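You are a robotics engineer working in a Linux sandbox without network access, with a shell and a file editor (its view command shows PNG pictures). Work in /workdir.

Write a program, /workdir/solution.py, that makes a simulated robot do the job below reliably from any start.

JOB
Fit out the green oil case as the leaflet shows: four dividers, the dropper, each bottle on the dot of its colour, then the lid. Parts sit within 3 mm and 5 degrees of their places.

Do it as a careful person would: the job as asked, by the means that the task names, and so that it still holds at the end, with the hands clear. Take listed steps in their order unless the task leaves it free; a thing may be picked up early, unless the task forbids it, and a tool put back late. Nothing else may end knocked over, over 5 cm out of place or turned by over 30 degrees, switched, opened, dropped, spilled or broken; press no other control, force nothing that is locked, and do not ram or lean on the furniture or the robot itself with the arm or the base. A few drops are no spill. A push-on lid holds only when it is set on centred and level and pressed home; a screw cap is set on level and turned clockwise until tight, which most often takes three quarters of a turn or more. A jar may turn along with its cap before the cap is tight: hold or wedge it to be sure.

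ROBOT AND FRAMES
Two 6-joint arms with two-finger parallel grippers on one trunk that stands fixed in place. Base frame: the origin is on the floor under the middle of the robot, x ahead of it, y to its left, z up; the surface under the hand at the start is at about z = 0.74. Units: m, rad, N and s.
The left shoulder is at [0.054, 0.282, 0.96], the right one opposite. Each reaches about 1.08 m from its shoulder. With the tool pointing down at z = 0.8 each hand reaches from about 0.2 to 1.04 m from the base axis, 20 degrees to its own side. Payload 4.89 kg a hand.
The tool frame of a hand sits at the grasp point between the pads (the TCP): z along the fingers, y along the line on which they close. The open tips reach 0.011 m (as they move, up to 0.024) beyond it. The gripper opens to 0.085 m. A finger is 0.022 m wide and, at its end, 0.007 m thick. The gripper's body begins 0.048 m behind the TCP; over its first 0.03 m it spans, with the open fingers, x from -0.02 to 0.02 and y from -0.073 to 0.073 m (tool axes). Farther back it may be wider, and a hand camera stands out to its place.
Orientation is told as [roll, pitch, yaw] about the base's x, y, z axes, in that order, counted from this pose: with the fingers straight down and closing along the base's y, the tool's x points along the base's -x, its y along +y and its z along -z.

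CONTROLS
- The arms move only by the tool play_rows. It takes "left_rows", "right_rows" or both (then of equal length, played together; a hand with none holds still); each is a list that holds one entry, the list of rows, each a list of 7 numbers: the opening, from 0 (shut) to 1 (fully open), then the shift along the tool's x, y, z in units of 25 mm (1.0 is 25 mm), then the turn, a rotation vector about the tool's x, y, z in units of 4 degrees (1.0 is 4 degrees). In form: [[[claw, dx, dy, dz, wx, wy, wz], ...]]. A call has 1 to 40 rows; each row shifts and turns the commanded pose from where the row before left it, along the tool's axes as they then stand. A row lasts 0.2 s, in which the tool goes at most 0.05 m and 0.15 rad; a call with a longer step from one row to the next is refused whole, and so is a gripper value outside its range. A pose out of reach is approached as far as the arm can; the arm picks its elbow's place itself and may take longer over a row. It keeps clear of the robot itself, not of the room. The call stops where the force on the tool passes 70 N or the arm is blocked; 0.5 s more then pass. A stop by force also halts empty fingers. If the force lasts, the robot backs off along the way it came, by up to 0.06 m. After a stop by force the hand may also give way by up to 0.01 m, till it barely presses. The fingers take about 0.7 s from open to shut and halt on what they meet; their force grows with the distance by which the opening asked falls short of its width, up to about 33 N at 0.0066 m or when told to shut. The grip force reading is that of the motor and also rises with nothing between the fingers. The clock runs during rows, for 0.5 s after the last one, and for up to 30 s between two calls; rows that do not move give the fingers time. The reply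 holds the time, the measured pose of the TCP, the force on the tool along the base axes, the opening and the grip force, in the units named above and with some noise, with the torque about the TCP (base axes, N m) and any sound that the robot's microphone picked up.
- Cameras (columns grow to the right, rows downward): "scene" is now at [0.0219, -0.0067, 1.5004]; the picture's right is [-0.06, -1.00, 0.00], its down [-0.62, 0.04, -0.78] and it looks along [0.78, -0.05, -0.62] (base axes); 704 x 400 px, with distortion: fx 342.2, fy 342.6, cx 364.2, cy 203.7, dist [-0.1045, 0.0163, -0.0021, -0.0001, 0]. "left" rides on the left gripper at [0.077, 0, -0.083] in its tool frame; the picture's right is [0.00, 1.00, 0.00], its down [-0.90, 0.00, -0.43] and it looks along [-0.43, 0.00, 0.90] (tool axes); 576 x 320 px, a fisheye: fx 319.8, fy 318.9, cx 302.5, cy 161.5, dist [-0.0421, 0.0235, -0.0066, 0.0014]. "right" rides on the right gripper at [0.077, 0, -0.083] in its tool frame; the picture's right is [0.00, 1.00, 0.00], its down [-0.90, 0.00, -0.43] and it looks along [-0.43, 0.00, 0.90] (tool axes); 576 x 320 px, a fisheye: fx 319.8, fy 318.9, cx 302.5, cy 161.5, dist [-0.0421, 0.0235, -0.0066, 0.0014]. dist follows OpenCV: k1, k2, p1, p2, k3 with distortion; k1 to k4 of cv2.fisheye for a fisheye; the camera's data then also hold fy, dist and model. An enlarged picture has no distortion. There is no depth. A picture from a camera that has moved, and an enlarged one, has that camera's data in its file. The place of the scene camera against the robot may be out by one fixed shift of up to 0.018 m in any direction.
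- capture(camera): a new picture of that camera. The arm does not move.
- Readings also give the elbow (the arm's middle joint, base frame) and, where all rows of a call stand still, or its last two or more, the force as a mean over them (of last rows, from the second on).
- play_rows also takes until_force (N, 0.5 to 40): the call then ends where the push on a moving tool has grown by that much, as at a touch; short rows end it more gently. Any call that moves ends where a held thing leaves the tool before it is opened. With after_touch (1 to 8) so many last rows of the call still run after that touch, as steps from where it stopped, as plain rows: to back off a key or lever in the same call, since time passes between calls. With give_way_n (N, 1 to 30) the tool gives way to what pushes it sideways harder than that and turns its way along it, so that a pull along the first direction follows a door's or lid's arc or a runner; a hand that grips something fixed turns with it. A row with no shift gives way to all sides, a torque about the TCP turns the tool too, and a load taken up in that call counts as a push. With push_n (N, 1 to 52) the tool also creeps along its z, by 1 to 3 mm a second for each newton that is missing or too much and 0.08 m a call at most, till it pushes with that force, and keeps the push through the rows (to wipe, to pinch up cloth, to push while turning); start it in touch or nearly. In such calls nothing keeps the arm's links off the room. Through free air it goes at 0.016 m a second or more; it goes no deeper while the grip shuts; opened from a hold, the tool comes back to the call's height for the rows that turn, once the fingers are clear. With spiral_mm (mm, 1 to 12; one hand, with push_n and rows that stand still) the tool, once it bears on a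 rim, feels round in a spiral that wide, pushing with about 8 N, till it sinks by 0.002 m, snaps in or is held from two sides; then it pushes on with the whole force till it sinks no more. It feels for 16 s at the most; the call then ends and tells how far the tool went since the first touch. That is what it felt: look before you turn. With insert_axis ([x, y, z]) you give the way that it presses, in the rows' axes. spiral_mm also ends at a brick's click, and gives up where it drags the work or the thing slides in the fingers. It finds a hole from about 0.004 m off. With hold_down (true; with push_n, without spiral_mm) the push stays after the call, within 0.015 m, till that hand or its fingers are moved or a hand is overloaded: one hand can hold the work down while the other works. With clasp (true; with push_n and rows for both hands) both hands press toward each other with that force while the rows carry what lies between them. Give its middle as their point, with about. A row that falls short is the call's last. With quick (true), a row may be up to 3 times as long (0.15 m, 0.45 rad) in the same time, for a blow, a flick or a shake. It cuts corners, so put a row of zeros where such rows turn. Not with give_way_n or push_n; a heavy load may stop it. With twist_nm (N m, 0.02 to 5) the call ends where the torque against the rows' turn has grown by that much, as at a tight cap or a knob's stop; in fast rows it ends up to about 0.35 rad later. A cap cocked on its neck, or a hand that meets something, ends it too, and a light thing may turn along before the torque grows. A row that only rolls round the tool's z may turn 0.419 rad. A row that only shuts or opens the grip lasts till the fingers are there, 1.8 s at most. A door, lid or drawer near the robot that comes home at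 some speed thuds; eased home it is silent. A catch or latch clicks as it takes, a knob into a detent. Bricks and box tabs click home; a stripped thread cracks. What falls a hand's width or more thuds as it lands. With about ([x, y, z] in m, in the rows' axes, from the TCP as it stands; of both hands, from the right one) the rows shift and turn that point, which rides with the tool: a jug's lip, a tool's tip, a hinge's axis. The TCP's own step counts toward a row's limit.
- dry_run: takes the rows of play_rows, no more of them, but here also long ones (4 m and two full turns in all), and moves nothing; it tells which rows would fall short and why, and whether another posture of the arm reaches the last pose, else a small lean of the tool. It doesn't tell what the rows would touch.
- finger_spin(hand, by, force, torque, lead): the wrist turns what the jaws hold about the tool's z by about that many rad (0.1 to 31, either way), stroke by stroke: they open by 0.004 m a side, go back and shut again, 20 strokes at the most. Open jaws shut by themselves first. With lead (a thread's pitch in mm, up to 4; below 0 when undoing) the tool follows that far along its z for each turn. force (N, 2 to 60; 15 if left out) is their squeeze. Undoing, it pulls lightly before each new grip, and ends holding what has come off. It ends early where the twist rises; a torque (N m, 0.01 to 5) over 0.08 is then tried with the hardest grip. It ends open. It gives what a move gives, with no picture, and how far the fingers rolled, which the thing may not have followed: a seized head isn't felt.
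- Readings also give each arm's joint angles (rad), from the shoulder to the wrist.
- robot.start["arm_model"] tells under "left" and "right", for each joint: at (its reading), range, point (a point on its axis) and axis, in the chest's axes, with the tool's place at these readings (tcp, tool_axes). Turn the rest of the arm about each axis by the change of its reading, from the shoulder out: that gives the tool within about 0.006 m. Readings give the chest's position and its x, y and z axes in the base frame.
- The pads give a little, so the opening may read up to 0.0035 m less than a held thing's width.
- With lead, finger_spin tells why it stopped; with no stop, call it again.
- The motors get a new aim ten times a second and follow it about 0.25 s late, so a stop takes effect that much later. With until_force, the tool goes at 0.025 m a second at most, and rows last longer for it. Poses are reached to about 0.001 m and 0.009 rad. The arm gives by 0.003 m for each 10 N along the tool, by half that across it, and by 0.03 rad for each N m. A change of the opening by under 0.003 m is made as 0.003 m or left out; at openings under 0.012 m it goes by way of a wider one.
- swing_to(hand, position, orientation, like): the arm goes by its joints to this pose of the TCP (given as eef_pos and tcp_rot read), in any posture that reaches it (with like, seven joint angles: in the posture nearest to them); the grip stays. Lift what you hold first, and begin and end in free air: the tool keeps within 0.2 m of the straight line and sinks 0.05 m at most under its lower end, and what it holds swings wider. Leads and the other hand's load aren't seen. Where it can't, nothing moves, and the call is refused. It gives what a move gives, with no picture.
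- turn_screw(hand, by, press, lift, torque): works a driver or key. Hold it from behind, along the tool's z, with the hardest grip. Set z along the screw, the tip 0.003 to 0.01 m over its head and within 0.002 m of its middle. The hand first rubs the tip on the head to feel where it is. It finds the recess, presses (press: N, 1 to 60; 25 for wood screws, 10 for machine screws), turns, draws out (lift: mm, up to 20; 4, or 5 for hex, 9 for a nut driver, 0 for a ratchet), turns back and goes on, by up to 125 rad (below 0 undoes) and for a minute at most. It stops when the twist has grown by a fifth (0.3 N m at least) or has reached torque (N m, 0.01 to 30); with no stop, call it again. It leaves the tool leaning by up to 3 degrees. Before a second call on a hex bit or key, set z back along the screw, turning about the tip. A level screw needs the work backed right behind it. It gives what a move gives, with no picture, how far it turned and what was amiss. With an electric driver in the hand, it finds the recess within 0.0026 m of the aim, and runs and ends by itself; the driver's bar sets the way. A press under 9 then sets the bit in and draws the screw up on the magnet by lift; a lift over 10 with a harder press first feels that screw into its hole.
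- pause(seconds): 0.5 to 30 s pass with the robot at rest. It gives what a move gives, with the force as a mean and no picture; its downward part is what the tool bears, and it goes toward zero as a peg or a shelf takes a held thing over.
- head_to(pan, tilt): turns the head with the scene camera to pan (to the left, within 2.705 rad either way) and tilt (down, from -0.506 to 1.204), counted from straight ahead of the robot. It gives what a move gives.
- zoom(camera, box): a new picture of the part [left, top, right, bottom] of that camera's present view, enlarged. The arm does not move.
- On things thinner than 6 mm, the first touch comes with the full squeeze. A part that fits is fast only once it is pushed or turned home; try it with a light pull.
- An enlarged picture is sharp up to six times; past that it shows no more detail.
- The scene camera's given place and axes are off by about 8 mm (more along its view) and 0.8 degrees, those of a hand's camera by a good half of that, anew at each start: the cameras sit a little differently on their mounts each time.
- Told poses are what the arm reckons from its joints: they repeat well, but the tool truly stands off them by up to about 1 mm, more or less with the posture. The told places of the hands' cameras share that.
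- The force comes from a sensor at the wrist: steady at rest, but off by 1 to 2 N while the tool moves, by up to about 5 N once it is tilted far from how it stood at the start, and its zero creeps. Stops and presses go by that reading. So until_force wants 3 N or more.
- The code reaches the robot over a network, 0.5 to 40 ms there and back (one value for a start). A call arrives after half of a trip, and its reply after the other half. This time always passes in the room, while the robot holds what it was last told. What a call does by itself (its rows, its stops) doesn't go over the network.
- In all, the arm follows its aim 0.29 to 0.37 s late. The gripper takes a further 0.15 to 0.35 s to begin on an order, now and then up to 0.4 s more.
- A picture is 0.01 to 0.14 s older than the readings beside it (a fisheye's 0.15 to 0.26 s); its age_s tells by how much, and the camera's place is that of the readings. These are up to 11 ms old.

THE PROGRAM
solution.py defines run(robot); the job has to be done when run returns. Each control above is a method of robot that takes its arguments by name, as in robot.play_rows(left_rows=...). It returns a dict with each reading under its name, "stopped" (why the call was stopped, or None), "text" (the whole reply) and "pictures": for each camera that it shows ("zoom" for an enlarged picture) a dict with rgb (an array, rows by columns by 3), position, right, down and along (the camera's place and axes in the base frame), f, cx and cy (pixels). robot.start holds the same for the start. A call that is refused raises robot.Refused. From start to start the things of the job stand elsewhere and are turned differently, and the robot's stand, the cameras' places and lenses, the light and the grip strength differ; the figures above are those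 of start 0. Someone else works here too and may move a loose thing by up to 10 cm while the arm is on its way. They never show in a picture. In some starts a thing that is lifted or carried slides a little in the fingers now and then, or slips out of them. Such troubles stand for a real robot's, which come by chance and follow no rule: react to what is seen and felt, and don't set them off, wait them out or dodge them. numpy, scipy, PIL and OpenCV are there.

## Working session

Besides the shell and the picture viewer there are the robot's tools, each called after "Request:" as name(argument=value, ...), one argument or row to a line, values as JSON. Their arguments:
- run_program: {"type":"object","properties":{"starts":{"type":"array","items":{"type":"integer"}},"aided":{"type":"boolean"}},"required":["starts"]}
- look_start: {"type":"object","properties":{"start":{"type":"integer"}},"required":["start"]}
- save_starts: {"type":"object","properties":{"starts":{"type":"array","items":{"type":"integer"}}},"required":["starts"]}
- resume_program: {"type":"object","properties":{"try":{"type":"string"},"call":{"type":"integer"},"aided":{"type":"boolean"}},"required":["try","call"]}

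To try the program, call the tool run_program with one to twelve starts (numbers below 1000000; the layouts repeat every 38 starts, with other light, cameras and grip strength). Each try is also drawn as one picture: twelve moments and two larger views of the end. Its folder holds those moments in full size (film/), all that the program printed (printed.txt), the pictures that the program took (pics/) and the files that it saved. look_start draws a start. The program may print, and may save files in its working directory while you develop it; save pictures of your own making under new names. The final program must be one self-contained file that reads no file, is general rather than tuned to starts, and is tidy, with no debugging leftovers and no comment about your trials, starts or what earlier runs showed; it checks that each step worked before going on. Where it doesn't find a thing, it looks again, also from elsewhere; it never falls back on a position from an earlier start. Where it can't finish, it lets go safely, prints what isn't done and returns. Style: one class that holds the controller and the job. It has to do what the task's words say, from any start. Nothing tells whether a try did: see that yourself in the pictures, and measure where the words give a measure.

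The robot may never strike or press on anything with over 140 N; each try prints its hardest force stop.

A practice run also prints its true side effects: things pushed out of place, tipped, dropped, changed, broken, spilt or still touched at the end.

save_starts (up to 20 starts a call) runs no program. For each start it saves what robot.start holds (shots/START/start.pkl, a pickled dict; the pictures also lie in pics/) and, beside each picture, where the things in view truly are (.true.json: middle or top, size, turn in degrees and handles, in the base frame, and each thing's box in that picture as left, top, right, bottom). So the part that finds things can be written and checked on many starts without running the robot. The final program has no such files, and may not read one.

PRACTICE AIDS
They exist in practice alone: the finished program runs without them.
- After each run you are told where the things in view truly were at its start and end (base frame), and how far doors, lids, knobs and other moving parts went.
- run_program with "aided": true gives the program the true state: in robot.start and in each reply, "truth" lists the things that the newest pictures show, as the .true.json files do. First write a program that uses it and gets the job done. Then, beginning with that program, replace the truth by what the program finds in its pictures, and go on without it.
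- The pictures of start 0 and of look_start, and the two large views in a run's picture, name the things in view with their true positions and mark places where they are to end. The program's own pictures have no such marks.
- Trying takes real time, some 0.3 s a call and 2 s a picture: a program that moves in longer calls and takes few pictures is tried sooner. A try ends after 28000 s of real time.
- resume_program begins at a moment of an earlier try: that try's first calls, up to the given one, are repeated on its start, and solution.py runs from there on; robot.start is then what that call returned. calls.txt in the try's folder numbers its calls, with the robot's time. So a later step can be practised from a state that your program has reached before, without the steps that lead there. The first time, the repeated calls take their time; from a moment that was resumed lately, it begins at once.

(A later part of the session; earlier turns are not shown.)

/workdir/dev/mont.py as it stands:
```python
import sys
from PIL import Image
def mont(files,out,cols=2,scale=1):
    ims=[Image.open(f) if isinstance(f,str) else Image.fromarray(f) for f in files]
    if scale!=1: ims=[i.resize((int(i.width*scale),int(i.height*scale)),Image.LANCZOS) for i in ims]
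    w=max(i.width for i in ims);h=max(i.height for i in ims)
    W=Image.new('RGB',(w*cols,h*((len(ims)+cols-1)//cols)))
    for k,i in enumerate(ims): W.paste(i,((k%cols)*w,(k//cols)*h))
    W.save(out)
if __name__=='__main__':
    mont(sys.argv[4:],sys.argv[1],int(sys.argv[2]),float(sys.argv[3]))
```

```bash
cd /workdir/dev/src; cat f1_see.py f2_plan.py
```

```text
    def views_of(self, hand, point, radius, yaws, slant=22.0):
        """Pictures of a spot on the table from several sides."""
        return [self.look(hand, ring(point, radius)) for yaw in yaws if self.peer(hand, point, 0.1 + 1.2 * radius, yaw, slant)]

    def table_views(self):
        """The whole table through the scene camera, with both arms out of the way."""
        for hand in HANDS:
            if self.tool(hand)[0, 3] > 0.4:
                self.park(hand)
        tiles = [box(xs, ys, (740, 790)) for xs in ((480, 790), (780, 1130)) for ys in ((-20, 560), (-560, 20))]
        return [self.look("scene", tile * MM) for tile in tiles]

    def overviews(self, hand):
        """One half of the table through that side's hand camera."""
        spots = ((0.93, 0.2, 20), (0.95, 0.4, -20), (0.7, 0.38, -10), (0.7, 0.15, 10))
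        return [view for x, y, yaw in spots
                for view in self.views_of(hand, np.array([x, -y * INWARD[hand], TABLE + 0.02]), 0.22, [yaw * INWARD[hand]], 15)]

    # ------------------------------------------------------------ finding things

    def note(self, thing, pose):
        """Records where a thing is; what sits in the case goes along with it."""
        thing.pose, thing.found = pose, True
        for part in self.parts if thing is self.case else ():
            if part.in_case is not None:
                part.pose = pose @ part.in_case

    def others(self, thing):
        """The other known things that rest on the table."""
        return [other for other in self.things if other.found and all(other is not t for t in (thing, *self.held.values()))]

    def measure(self, thing, guess, trust, views, reach):
        """Fits a thing's model to the views and tells whether edges and colours bear the fit out."""
        blockers = [GROUND] + [(other.model.solids, other.pose, 0.7 * MM) for other in self.others(thing)
                               if norm(other.pose[:3, 3] - guess[:3, 3]) < 0.05 + other.size + thing.size]
        fit = fit_edges(thing.model, guess, trust, views, blockers, reach)
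        fit.colour = agreement(thing.model, fit.pose, views, blockers, self.likely)
        fit.seen = fit.count >= 25
        fit.good = fit.seen and fit.support > 0.4 and fit.colour > 0.5 and fit.support * fit.colour > 0.28
        fit.merit = fit.support * fit.colour * fit.count ** 0.25
        return fit

    def track(self, thing, views):
        """Refines a thing's pose, if it is still where it was."""
        drift = belief((2, 2, 0.3), (0.1, 0.1, 1)) if thing.flat else belief((2, 2, 1), 2)
        fit = self.measure(thing, thing.pose, inv(inv(thing.info) + inv(drift)), views, 5 * MM)
        if fit.good:
            thing.info = fit.info
            self.note(thing, fit.pose)
        return fit

    def best_fit(self, thing, views, guesses=()):
        """Looks for a thing all over these views, and at some guessed poses."""
        cells = [unexplained(thing.model, view, self.others(thing)) for view in views]
        likeliest = []
        for tilt in thing.tilts:
            poses = seeds(thing.model, tilt, thing.swing, (0,) if thing.flat else (0, 8, 8, 16), views, cells, self.rng, 2000)
            if len(poses):
                likeliest += zip(*climb(thing.model, poses, thing.freedom, views, cells, self.rng))
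        likeliest.sort(key=lambda pair: -pair[1])
        guesses = [*guesses, *(pose for pose, score in likeliest[:4] if score > 0.6 * likeliest[0][1])]
        fits = [self.loose_fit(thing, pose, views) for pose in guesses]
        if fits and thing.size > 0.1:
            pose, middle = max(fits, key=lambda fit: fit.merit).pose, frame(thing.middle)
            fits += [self.loose_fit(thing, pose @ middle @ frame(R=turn(Z * k * np.pi / 2)) @ inv(middle), views) for k in range(4)]
        return max((fit for fit in fits if fit.good), key=lambda fit: fit.merit, default=None)

    def loose_fit(self, thing, guess, views):
        reach = (5 + 50 * thing.size) * MM
        if thing.flat:
            return self.measure(thing, levelled(guess), belief((15, 15, 0.7), (0.2, 0.2, 5)), views, reach)
        return self.measure(thing, guess, belief((8, 8, 4), 8), views, reach)

    def search(self, thing, views, guesses=()):
        """Finds a thing afresh in these views, or marks it as lost."""
        fit = self.best_fit(thing, views, guesses)
        thing.found = fit is not None
        if thing.found:
            thing.info = fit.info
            self.note(thing, fit.pose)
        return fit

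    def find(self, thing):
        """Looks for a thing that is not where it was: first round that place, then everywhere."""
        if thing.pose is not None:
            spot = np.r_[thing.pose[:2, 3], TABLE + 0.02]
            hand = self.nearest_hand(spot)
            if self.search(thing, self.views_of(hand, spot, 0.12 + thing.size, (-30, 30), 15)):
                return
        views = self.table_views()
        if self.search(thing, views):
            return
        for hand in HANDS[::-1]:
            if self.search(thing, views + self.overviews(hand)):
                return
        raise Trouble(f"the {thing.name} is nowhere to be seen")

    def nearest_hand(self, point):
        """The hand to look at a point with: one that holds something, else the nearer, favouring one that is out."""
        return min(HANDS, key=lambda hand: norm(point - SHOULDER[hand]) - 0.08 * (self.tool(hand)[0, 3] > 0.4)
                   - (self.held[hand] is not None))

    def inspect(self, thing):
        """Measures a thing and its neighbours from close by."""
        for _ in range(3):
            if not thing.found:
                self.find(thing)
            spot = carry(thing.pose, thing.middle)
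            views = self.views_of(self.nearest_hand(spot), spot, 0.05 + thing.size, (-35, 35))
            if not self.search(thing, views, [thing.pose]):
                continue
            near = [other for other in self.others(thing) if other.in_case is None
                    and norm(other.pose[:2, 3] - spot[:2]) < 0.03 + thing.size + other.size]
            fits = [self.track(other, views) for other in near]
            for other, fit in zip(near, fits):
                if other.grips and fit.count > 100 and not fit.good and not self.search(other, views):
                    self.find(other)
            if norm(carry(thing.pose, thing.middle) - spot) < 0.03:
                return
        raise Trouble(f"the {thing.name} could not be measured")

    def calibrate_hand(self, hand):
        """Finds out how a hand's camera sits, from views of the case from all sides."""
        side, case = INWARD[hand], self.case
        for _ in range(3):
            if not case.found:
                self.find(case)
            middle, views = carry(case.pose, case.middle), []
            for distance, yaw, slant, aside in ((0.36, 0, 25, 0), (0.24, -60 * side, 20, 0), (0.24, 0, 25, 0.09),
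                                                (0.24, 0, 25, -0.09), (0.24, 70 * side, 20, 0)):
                if self.peer(hand, middle, distance, yaw, slant, aside):
                    views.append(self.look(hand, ring(middle, 0.5 * distance)))
            poses = [climb(case.model, case.pose[None], case.freedom + 6 * MM * np.eye(6)[2], [view],
                           [unexplained(case.model, view, [])], self.rng)[0][0] for view in views]
            fits = [self.measure(case, pose, belief(8, (1, 1, 3)), [view], 8 * MM) for pose, view in zip(poses, views)]
            for _ in range(3):
                sightings = [(view, fit.marks[0], levelled(case.pose)) for view, fit in zip(views, fits) if fit.good]
                if len(sightings) < 3:
                    break
                self.correction[hand], step = camera_error(sightings, belief((40, 40, 0.3), (0.1, 0.1, 5)))
                case.pose, case.info = nudged(levelled(case.pose), step), belief(0.5, 0.2)
                for view in views:
                    self.correct(view)
                fits = [self.measure(case, case.pose, belief(2, 0.4), [view], 4 * MM) for view in views]
            else:
                if all(fit.good and deviation(case, fit.pose, case.pose)[0] < 1.5 * MM for fit in fits):
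                    return views
            self.correction[hand], case.found = np.eye(4), False
        raise Trouble(f"the {hand} camera could not be calibrated")

    def calibrate_scene(self, views):
        """Finds out how the scene camera sits: first by the case, then by all that the hands have measured."""
        for things in ([self.case], [thing for thing in self.others(None) if thing.flat]):
            sightings = []
            for thing in things:
                fit = (self.best_fit(thing, views) if len(things) == 1
                       else self.measure(thing, thing.pose, belief(6, 0.5), views, 8 * MM))
                if fit and fit.good:
                    sightings += [(view, marks, levelled(thing.pose)) for view, marks in zip(views, fit.marks) if marks]
            if sightings:
                self.correction["scene"], _ = camera_error(sightings, belief(0.01, 0.01))
            for view in views:
                self.correct(view)

    def tie_scene(self, view):
        """Shifts the scene camera so that it shows the case just where a hand's camera has seen it."""
        fit = self.measure(self.case, self.case.pose, belief((3, 3, 0.1), 0.1), [view], 4 * MM)
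        if fit.good:
            self.correction["scene"] = frame(self.case.pose[:3, 3] - fit.pose[:3, 3]) @ self.correction["scene"]
            self.correct(view)

    def survey(self):
        """Calibrates the cameras and finds every thing on the table."""
        for hand in HANDS:
            self.park(hand)
        self.state = self.robot.head_to(pan=0, tilt=0.7)
        self.lens["scene"] = self.robot.capture(camera="scene")["pictures"]["scene"]
        views = [self.look("scene", box((650, 1100), (-300, 300), (740, 800)) * MM)]
        for thing in (self.leaflet, self.case):
            if not self.search(thing, views):
                self.search(thing, self.table_views())
        left, right = (self.calibrate_hand(hand)[:1] + self.overviews(hand) for hand in HANDS)
        views = left + right
        for thing, side in ((self.leaflet, views), (self.lid, left), (self.tray, right)):
            if not self.search(thing, side, [thing.pose] * thing.found):
                self.search(thing, views)
        scene = self.table_views()
        self.calibrate_scene(scene)
        for thing in self.dividers:
            beside = [other.pose @ frame(Y * side * 27 * MM) for other in self.dividers if other.found for side in (1, -1)]
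            self.search(thing, left + scene, beside)
        pale = [divider.pose @ frame(-Z * 23 * MM, turn(Z * side * 90 * DEG)) @ frame(X * 120 * MM)
                for divider in self.dividers[:2] if divider.found for side in (1, -1)]
        self.search(self.rack, left + scene, pale)
        for thing in sorted(self.bottles, key=lambda bottle: "white" in bottle.name) + [self.dropper]:
            self.search(thing, views + scene)

    # ------------------------------------------------------------ planning

    def surroundings(self, *without):
        """The relief of everything but these things, widened for each grade of clearance."""
        heights = self.relief(*without)
        return [widened(heights, side * MM) for side, *_ in CLEARANCES]

    def options(self, hand, thing, pose, grips, around, gap=1.0):
        """For each grip on a thing at a pose: the cost, tool pose and opening of the best way to do it.

        `gap` scales the spare opening; letting go needs less of it than taking hold.
        """
        tools = pose @ thing.symmetry @ np.array([g.tool for g in grips])[:, None]
        q = joints(hand, tools)
        untried = reachable(q) & reachable(joints(hand, raised(tools, HOVER)))
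        untried[untried] = self.wrist_room(around[0], skeleton(hand, q[untried])[1]) > 0.01
        widths = np.array([g.width for g in grips])
        cost, opening = np.full(untried.shape, np.inf), np.zeros(untried.shape)
        own = relief([stand_in(thing, pose)]) if untried.any() else None
        for heights, (_, under, spare, price) in zip(around, CLEARANCES):
            for width in np.unique(widths[untried.any(1)]):
                wide = max(width + max(gap * spare, 5) * MM, 13 * MM)
                todo = untried & (widths == width)[:, None]
                room = headroom([heights, own], tools[todo], gripper_points(round(wide / MM)))
                todo[todo] = (room[0] > under * MM) & (room[1] > 0)
                cost[todo], opening[todo], untried[todo] = price, wide, False
        strain = (0.25 * angle(tools[..., :3, 2], -Z) / DEG + 4 * abs(q[..., 5]) + 100 * np.maximum(abs(q[..., 5]) - 2.6, 0)
                  + 15 * abs(q[..., 0]) + 60 * np.maximum(0.6 - q[..., 2], 0) + 100 * np.maximum(abs(q[..., 3:5]).max(-1) - 0.95, 0))
        cost += np.nan_to_num(strain)
        return [SimpleNamespace(hand=hand, cost=cost[k, s], tool=tools[k, s], opening=opening[k, s], grip=grips[k])
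                for k, s in enumerate(cost.argmin(1))]

    def best_move(self, thing, pose, goal, around, takes=None):
        """The cheapest way to take a thing at one pose and leave it at another with one grip."""
        best = SimpleNamespace(cost=np.inf)
        for hand in HANDS:
            ways = takes[hand] if takes else self.options(hand, thing, pose, thing.grips, around)
            ways = [way for way in ways if way.cost < np.inf]
            for take, leave in zip(ways, self.options(hand, thing, goal, [way.grip for way in ways], around, 0.5) if ways else ()):
                cost = take.cost + leave.cost + take.grip.cost
                if cost < best.cost:
                    best = SimpleNamespace(cost=cost, take=take, goal=goal)
        return best

    def free_spot(self, wish, radius, *without):
        """The place nearest to a wished one where the table is bare all round."""
        bare = (self.relief(*without) == 0).astype(np.uint8)
        room = cv2.distanceTransform(bare, cv2.DIST_L2, 5)[::6, ::6].ravel() * CELL
        spots = CORNER + np.mgrid[:EXTENT[0]:6, :EXTENT[1]:6].reshape(2, -1).T * CELL
        cost = norm(spots - wish, axis=1) + 8 * np.maximum(radius - room, 0)
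        cost[(spots[:, 0] < 0.58) | (abs(spots[:, 1]) > 0.45) | (room < 0.6 * radius)] = np.inf
        return np.r_[spots[cost.argmin()], TABLE]

    def resting_poses(self, thing, *without):
        """Ways to lay a thing down at a free place in front, where either end is easy to reach."""
        if "divider" in thing.name:
            return []
        turns = [turn(Z * yaw) for yaw in np.arange(12) * 30 * DEG]
        if thing.model.round:
            turns = [R @ turn(X * (90 if "bottle" in thing.name else 94) * DEG) for R in turns] + [np.eye(3)] * ("bottle" in thing.name)
        spots = [self.free_spot((0.64, y), thing.size + 0.06, thing, *without) for y in (-0.24, 0.24)]
        return [frame(spot - Z * (thing.model.corners @ R[2]).min(), R) for spot in spots for R in turns]

    def plan(self, thing):
        """The next move that brings a part toward its seat: straight there, or by way of a free place."""
        around, seat = self.surroundings(thing), self.case.pose @ thing.seat
        takes = {hand: self.options(hand, thing, thing.pose, thing.grips, around) for hand in HANDS}
        best = self.best_move(thing, thing.pose, seat, around, takes)
        best.goal = None
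        for pose in self.resting_poses(thing) if best.cost > 200 else ():
            move = self.best_move(thing, thing.pose, pose, around, takes)
            if move.cost + 100 < best.cost:
                move.cost += 60 + self.best_move(thing, pose, seat, around).cost
                best = min(best, move, key=lambda m: m.cost)
        return best
```

```bash
cd /workdir/dev/src; cat f3_act.py g_run.py ../devwrap.py ../rp.py
```

```text
    # ------------------------------------------------------------ taking and leaving

    def lower(self, hand, goal, force=7):
        """Lets the tool down to a pose, or until it touches; tells how far short of the pose it is."""
        self.slide(hand, goal, 0.02, until_force=force)
        return self.tool(hand)[2, 3] - goal[2, 3]

    def rise(self, hand, height=HOVER):
        self.slide(hand, raised(self.aim[hand], height), 0.02)

    def take(self, thing, way):
        """Picks a thing up, after a last look from right above it."""
        hand, hold = way.hand, inv(thing.pose) @ way.tool
        self.opening[hand] = way.opening
        self.travel(hand, raised(way.tool, HOVER))
        views = [self.look(hand, ring(carry(thing.pose, thing.middle), thing.size + 0.02))]
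        if not self.track(thing, views).good:
            self.search(thing, views)
            raise Trouble(f"the {thing.name} is not where it was")
        goal = thing.pose @ hold
        self.slide(hand, raised(goal, HOVER), rest=0)
        self.lower(hand, raised(goal, 0.015))
        self.align(hand, raised(goal, self.tool(hand)[2, 3] - goal[2, 3]))
        if self.lower(hand, goal) < 2.5 * MM:
            self.set_fingers(hand, 0)
            if -3 * MM < self.width(hand) - way.grip.width < 3 * MM and self.width(hand) > 1.5 * MM:
                thing.in_hand, thing.gripped, thing.in_case = inv(self.tool(hand)) @ thing.pose, self.width(hand), None
                self.held[hand] = thing
                return self.rise(hand)
            self.set_fingers(hand, way.opening)
        self.rise(hand)
        raise Trouble(f"the fingers did not get hold of the {thing.name}")

    def measure_held(self, hand, views):
        """Finds out how the held thing really sits in the fingers; tells whether it could be seen."""
        thing, tool = self.held[hand], self.tool(hand)
        fit = self.measure(thing, thing.pose, belief((2, 0.7, 2.5), (2, 4, 3), tool), views, 6 * MM)
        if not fit.good or fit.support < 0.5:
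            cells = [unexplained(thing.model, view, []) for view in views]
            poses, _ = climb(thing.model, thing.pose[None], np.repeat((6 * MM, 15 * DEG), 3), views, cells, self.rng)
            fits = [self.measure(thing, pose, belief(4, 6), views, 6 * MM) for pose in poses[:3]]
            fit = max([fit] + fits, key=lambda fit: fit.merit)
        if fit.good:
            thing.in_hand = inv(tool) @ fit.pose
            self.note(thing, fit.pose)
        return fit.good

    def hover(self, hand, goal):
        """Brings the held thing over a pose, or its seat if that is None, by what the cameras show there."""
        thing = self.held[hand]
        for attempt in range(5):
            pose = self.case.pose @ thing.seat if goal is None else goal
            holds = [SimpleNamespace(tool=inv(thing.in_hand), width=thing.gripped)]
            way, = self.options(hand, thing, pose, holds, self.surroundings(thing), 0.5)
            if way.cost == np.inf:
                raise Trouble(f"there is no room to set the {thing.name} down in this grip")
            above = raised(way.tool, HOVER)
            if attempt and self.is_at(hand, above, 6):
                self.slide(hand, above)
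                return way
            self.travel(hand, above)
            points = np.vstack([carry(t.pose, t.model.corners) for t in [thing] + [self.case] * (goal is None)])
            own, scene = self.look(hand, points), self.look("scene", points)
            if goal is None:
                if thing is not self.lid and self.track(self.case, [own]).good:
                    self.tie_scene(scene)
                elif not self.track(self.case, [scene]).good:
                    self.inspect(self.case)
                    continue
            if not self.measure_held(hand, [own, scene]):
                raise Trouble(f"the {thing.name} cannot be made out in the fingers")
        raise Trouble(f"the {thing.name} could not be brought over its place")

    def leave(self, hand, goal):
        """Sets the held thing down at a pose, or in its seat if that is None, and draws the hand away."""
        thing = self.held[hand]
        way = self.hover(hand, goal)
        self.lower(hand, raised(way.tool, 0.045))
        self.align(hand, raised(way.tool, self.tool(hand)[2, 3] - way.tool[2, 3]))
        short = self.lower(hand, raised(way.tool, -3 * MM)) - 3 * MM
        if thing is self.lid and goal is None:
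            short = self.lower(hand, raised(way.tool, -8 * MM), 25) - 8 * MM
        if short > 2 * MM:
            self.rise(hand, HOVER - short)
            raise Trouble(f"the {thing.name} stopped {short / MM:.0f} mm short of its place")
        self.held[hand] = None
        thing.info = belief((2, 2, 1), 2)
        self.note(thing, way.tool @ thing.in_hand)
        self.set_fingers(hand, way.opening)
        self.rise(hand)

    def check(self, parts, views):
        """Notes which of these parts the views show in their seats."""
        if not self.track(self.case, views).good:
            self.inspect(self.case)
        for part in parts:
            seat = self.case.pose @ part.seat
            fit = self.measure(part, part.pose, belief((2, 2, 1), 1.5), views, 5 * MM)
            shift, tilt = deviation(part, fit.pose, seat)
            part.in_case = inv(self.case.pose) @ fit.pose if fit.good and shift < 2.4 * MM and tilt < 4 * DEG else None
            part.pose, part.info = fit.pose, fit.info

    # ------------------------------------------------------------ the job

    def holder(self, thing):
        return next((hand for hand in HANDS if self.held[hand] is thing), None)

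    def bring_case(self):
        """Lifts the case to the front of the table if both hands cannot work in it where it stands."""
        case = self.case
        if self.holder(case) is None:
            if not case.found:
                self.find(case)
            if max(norm((carry(case.pose, case.middle) - SHOULDER[hand])[:2]) for hand in HANDS) < 0.79:
                return True
            self.inspect(case)
        goal = levelled(case.pose)
        goal[:2, 3] = (self.free_spot((0.63, 0), 0.14, case) - goal[:3, :3] @ case.middle)[:2]
        if self.holder(case) is None:
            move = self.best_move(case, case.pose, goal, self.surroundings(case))
            if move.cost == np.inf:
                raise Trouble("the case cannot be taken up")
            self.take(case, move.take)
        self.leave(self.holder(case), goal)
        self.inspect(case)
        return True

    def install(self, part):
        """Makes one move with a part; tells whether it then sits in its seat."""
        goal = None
        if self.holder(part) is None:
            self.inspect(part)
            move = self.plan(part)
            if move.cost == np.inf:
                raise Trouble(f"there is no way to take the {part.name}")
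            self.take(part, move.take)
            goal = move.goal
        hand = self.holder(part)
        self.leave(hand, goal)
        if goal is None:
            points = carry(self.case.pose, self.case.model.corners)
            self.check([part], [self.look(hand, points), self.look("scene", points)])
        return part.in_case is not None

    def persist(self, action, *arguments):
        """Repeats an action until it reports success."""
        trouble = Trouble("a part would not stay in its seat")
        for _ in range(8):
            try:
                if action(*arguments):
                    return
            except Trouble as error:
                trouble = error
        raise trouble

    def work(self):
        self.survey()
        self.persist(self.bring_case)
        for step in self.steps:
            for part in step:
                self.persist(self.install, part)
        for hand in HANDS:
            self.park(hand)


def run(robot):
    CaseFitter(robot).work()


import pickle,time,traceback,functools
NAMES=dict(lavender='purple',eucalyptus='blue',tea='teal',peppermint='green',lemon='yellow',mandarin='orange',clove='red',geranium='pink',frankincense='white')
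def tname(n):
    if 'bottle' in n: return NAMES[n.split()[0]]+' bottle'
    return {'oil case':'case','oil case lid':'lid','glass dropper':'dropper'}.get(n,n)
LOG=open('log.txt','w')
def say(*a): print(*a,file=LOG,flush=True)
def r1(v,k=1): return '('+' '.join('%.*f'%(k,x) for x in np.ravel(v))+')'
class Spy:
    def __init__(s,robot): s.r=robot; s.start=robot.start; s.Refused=robot.Refused; s.truth=[]; s.n=0; s.t=0
    def __getattr__(s,k):
        f=getattr(s.r,k)
        def g(**kw):
            out=f(**kw); s.n+=1; s.t=out.get('t',s.t)
            if k=='zoom':
                new=[dict(t,name=tname(t['name'])) for t in out.get('truth',[])]
                s.truth=new+[t for t in s.truth if t['name'] not in [x['name'] for x in new]]
            if out.get('stopped') and 'until_force' not in kw: say('   STOP',out['stopped'])
            m=[l for l in out.get('text','').split('\n') if 'sound' in l.lower() or 'heard' in l.lower()]
            if m: say('   SOUND',s.n,m[0][:100])
            return out
        return g
class Dev(CaseFitter):
    def __init__(s,robot):
        s.saved=[]; s.events=[]; s.depth=0; super().__init__(Spy(robot))
    def err(s,thing,pose):
        c=carry(pose,{'case':(0.012,0,0.024),'lid':(0,0,0.0325)}.get(thing.name,(0,0,0)))
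        tr=[t for t in s.robot.truth if t['name']==thing.name]
        if not tr: return 'at'+r1(c,3)
        t=min(tr,key=lambda t:norm(c-t['centre'])); e=(c-t['centre'])/MM
        tilt=angle(pose[:3,2],Z)/DEG; tilt=abs(90-tilt) if thing.name=='dropper' else tilt
        y='' if thing.model.round else ' dyaw %.1f'%((np.arctan2(pose[1,0],pose[0,0])/DEG-t['yaw']+90)%180-90)
        return 'at%s err%s%s tilt %.1f/%d%s'%(r1(c,3),r1(e),' !!' if norm(e)>3 else '',tilt,t['tilt'],y)
    def view_of(s,camera,picture):
        v=super().view_of(camera,picture); v.id=s.robot.n
        s.saved.append(dict(id=v.id,camera=camera,png=cv2.imencode('.png',picture['rgb'])[1],white=(picture['rgb'].reshape(-1,3).sum(0)/v.image.reshape(-1,3).sum(0,dtype=float)),f=v.f,centre=v.centre,told=v.told,carrier=v.carrier,
            tools={h:s.tool(h) for h in HANDS},widths={h:s.width(h) for h in HANDS},held={h:None if t is None else (s.index(t),t.pose) for h,t in s.held.items()},truth=list(s.robot.truth)))
        return v
    def index(s,t): return [x is t for x in s.things].index(True)
    def measure(s,thing,guess,trust,views,reach):
        f=super().measure(thing,guess,trust,views,reach)
        s.events.append(dict(thing=s.index(thing),name=thing.name,guess=guess,trust=trust,reach=reach,views=[(v.id,v.pose) for v in views],pose=f.pose,support=f.support,colour=f.colour,count=f.count,good=f.good,
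            world=[t.pose if t.found else None for t in s.things],held=[s.index(t) for t in s.held.values() if t is not None],by=traceback.extract_stack(limit=3)[-2].name,err=s.err(thing,f.pose)))
        f.id=len(s.events)-1; return f
    def fs(s,thing,f): return '%s: none'%thing.name if f is None else '%s #%d %s s%.2f c%.2f n%d %s'%(thing.name,f.id,'ok' if f.good else 'BAD',f.support,f.colour,f.count,s.err(thing,f.pose))
    def track(s,thing,views):
        f=super().track(thing,views)
        if f.seen: say('   track',s.fs(thing,f))
        return f
    def search(s,thing,views,*a):
        f=super().search(thing,views,*a); say('   search',s.fs(thing,f)); return f
    def measure_held(s,hand,views):
        t=s.held[hand]; b=t.in_hand; ok=super().measure_held(hand,views); e=s.events[-1]
        say('   held #%d'%(len(s.events)-1),ok,'s%.2f c%.2f n%d'%(e['support'],e['colour'],e['count']),'slip',r1((t.in_hand-b)[:3,3]/MM),r1(rotvec(t.in_hand@inv(b))/DEG),s.err(t,t.pose)); return ok
    def check(s,parts,views):
        super().check(parts,views)
        for p in parts:
            e=[e for e in s.events if e['thing']==s.index(p)][-1]; d=deviation(p,p.pose,s.case.pose@p.seat)
            say('   check',p.name,'SEATED' if p.in_case is not None else 'NOT SEATED','s%.2f c%.2f n%d'%(e['support'],e['colour'],e['count']),'off',r1(((inv(s.case.pose)@p.pose)-p.seat)[:3,3]/MM),'%.1fdeg'%(d[1]/DEG),s.err(p,p.pose))
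    def lower(s,hand,goal,*a):
        r=super().lower(hand,goal,*a)
        if s.state['stopped']: say('   touch %.1f'%(r/MM),r1(s.state[hand+'_force']))
        return r
    def align(s,hand,goal):
        a=s.tool(hand); n=s.robot.n; super().align(hand,goal); b=s.tool(hand)
        say('   align',r1((a-goal)[:3,3]/MM),r1(rotvec(a@inv(goal))/DEG),'x%d'%(s.robot.n-n),r1((b-goal)[:3,3]/MM),r1(rotvec(b@inv(goal))/DEG))
    def take(s,thing,way):
        say('   way',way.hand,'cost %.0f+%.0f'%(way.cost,way.grip.cost),'open %.0f'%(way.opening/MM),'lean %.0f'%(np.arctan2(-way.grip.tool[0,2],-way.grip.tool[2,2])/DEG),'w %.0f'%(way.grip.width/MM),'q',r1(joints(way.hand,way.tool)/DEG,0))
        return super().take(thing,way)
def traced(name):
    base=getattr(Dev,name)
    def f(s,*a,**k):
        say('%s[%d t%.0f cpu%.0f] %s %s'%(' '*s.depth,s.robot.n,s.robot.t,time.process_time(),name,' '.join(getattr(x,'name',x if isinstance(x,str) else '') for x in a)))
        s.depth+=1
        try: return base(s,*a,**k)
        except Trouble as e:
            if not hasattr(e,'said'): e.said=1; say('   TROUBLE',s.robot.n,e)
            raise
        finally: s.depth-=1
    setattr(Dev,name,f)
for n in 'survey calibrate_hand calibrate_scene bring_case install inspect find plan take leave audit clear_way rake turn_up put_aside'.split():
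    if hasattr(Dev,n): traced(n)
def run(robot):
    s=Dev(robot)
    try: s.work()
    except Exception: say(traceback.format_exc()); print(traceback.format_exc()[-120:])
    say('END',s.robot.n,s.robot.t,[p.name for p in s.parts if p.in_case is None])
    pickle.dump((s.saved,s.events,s.correction),open('log.pkl','wb'))
"""offline replay of logged views"""
import glob,sys,time,pickle,os
exec(compile(''.join(open(f).read() for f in sorted(glob.glob('/workdir/dev/src/[a-f]*.py'))),'src','exec'))
from mont import mont
NAMES=dict(lavender='purple',eucalyptus='blue',tea='teal',peppermint='green',lemon='yellow',mandarin='orange',clove='red',geranium='pink',frankincense='white')
_START=pickle.load(open('/workdir/shots/0/start.pkl','rb'))
def r1(v,k=1): return '('+' '.join('%.*f'%(k,x) for x in np.ravel(v))+')'
class Replay(CaseFitter):
    def __init__(s): super().__init__(SimpleNamespace(start=_START))
    def load(s,run):
        d=sorted(glob.glob('/workdir/runs/*'+run))[-1]
        s.saved,s.events,s.correction=pickle.load(open(d+'/log.pkl','rb')); s.byid={v['id']:v for v in s.saved}; s.cache={}
        for t in s.things: t.found=False; t.pose=None; t.in_case=None
        s.truth=s.saved[-1]['truth']; return s
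    def view(s,id,pose=None):
        p=s.byid[id]
        if id not in s.cache:
            rgb=cv2.imdecode(p['png'],1)
            v=SimpleNamespace(id=id,rgb=rgb,camera=p['camera'],image=(rgb/p['white']).astype(np.float32),f=p['f'],centre=p['centre'],told=p['told'],carrier=p['carrier'],blockers=[])
            for h in HANDS:
                solids=[solid(c) for c in gripper_parts(p['widths'][h])]
                v.blockers.append((solids[3:] if h==v.camera else solids[:2]+solids[3:],p['tools'][h],0.8*MM))
                if p['held'][h]: v.blockers.append((s.things[p['held'][h][0]].model.solids,p['held'][h][1],MM))
                if h!=v.camera: v.blockers.append((arm_solids(h,p['tools'][h]),np.eye(4),0.0))
            read_colours(v,s.densities,s.likely); s.cache[id]=v
        v=s.cache[id]
        if pose is None: s.correct(v)
        else: v.pose=pose
        return v
    def at(s,k):
        e=s.events[k]
        for t,p in zip(s.things,e['world']): t.found=p is not None; t.pose=p; t.info=belief(1,1)
        s.held={h:None for h in HANDS}
        for h,i in zip(HANDS,e['held']): s.held[h]=s.things[i]
        s.truth=s.byid[max(i for i,_ in e['views'])]['truth']
        return e,s.things[e['thing']],[s.view(i,p) for i,p in e['views']]
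    def redo(s,k):
        e,t,vs=s.at(k); return t,vs,s.measure(t,e['guess'],e['trust'],vs,e['reach'])
    def err(s,thing,pose):
        c=carry(pose,{'case':(0.012,0,0.024),'lid':(0,0,0.0325)}.get(thing.name,(0,0,0)))
        tr=[t for t in s.truth if t['name']==thing.name]
        if not tr: return 0,'at'+r1(c,3)
        t=min(tr,key=lambda t:norm(c-t['centre'])); e=(c-t['centre'])/MM
        tilt=angle(pose[:3,2],Z)/DEG; tilt=abs(90-tilt) if thing.name=='dropper' else tilt
        return norm(e),'err%s%s tilt %.1f/%d'%(r1(e),' !!' if norm(e)>3 else '',tilt,t['tilt'])
    def fs(s,t,f): return t.name+(': none' if f is None else ' %s s%.2f c%.2f n%d %s'%('ok' if f.good else 'BAD',f.support,f.colour,f.count,s.err(t,f.pose)[1]))
def draw(view,marks,scale=1):
    im=cv2.resize(view.rgb,None,fx=scale,fy=scale,interpolation=cv2.INTER_CUBIC)
    for m in marks:
        if m is None: continue
        for p,w in zip(m.pixels,getattr(m,'weight',np.ones(len(m.pixels)))):
            cv2.circle(im,tuple(np.round(((p+0.5)*scale-0.5)*16).astype(int).tolist()),14,(0,255,0) if w>0.4 else (255,0,0),-1,cv2.LINE_AA,4)
    return im
def show(vs,f,out='/workdir/view/a.png',most=6,crop=True):
    ims=[]
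    for v,m in sorted([(v,m) for v,m in zip(vs,f.marks) if m],key=lambda x:-len(x[1].pixels))[:most]:
        lo,hi=m.pixels.min(0),m.pixels.max(0); c=(lo+hi)/2; r=max((hi-lo).max()*0.65,40); k=200/r
        im=cv2.warpAffine(v.rgb,np.array([[k,0,200-k*c[0]],[0,k,200-k*c[1]]]),(400,400),flags=cv2.INTER_CUBIC)
        for p,w in zip(m.pixels,m.weight): cv2.circle(im,tuple(np.round(((p-c)*k+200)*16).astype(int).tolist()),16,(0,255,0) if w>0.4 else (255,0,0),-1,cv2.LINE_AA,4)
        cv2.putText(im,'%d %s'%(v.id,v.camera),(4,14),0,0.5,(255,255,0),1); ims.append(im)
    if out and ims: mont(ims,out,min(3,len(ims)))
    return ims
if __name__=='__main__':
    s=Replay().load(sys.argv[1]); ims=[]
    for k in map(int,sys.argv[2:]):
        t,vs,f=s.redo(k); print(k,s.events[k]['by'],s.fs(t,f)); ims+=show(vs,f,None,6 if len(sys.argv)==3 else 3)
    mont(ims,'/workdir/view/a.png',min(len(ims),4 if len(ims)>6 else 3))
```

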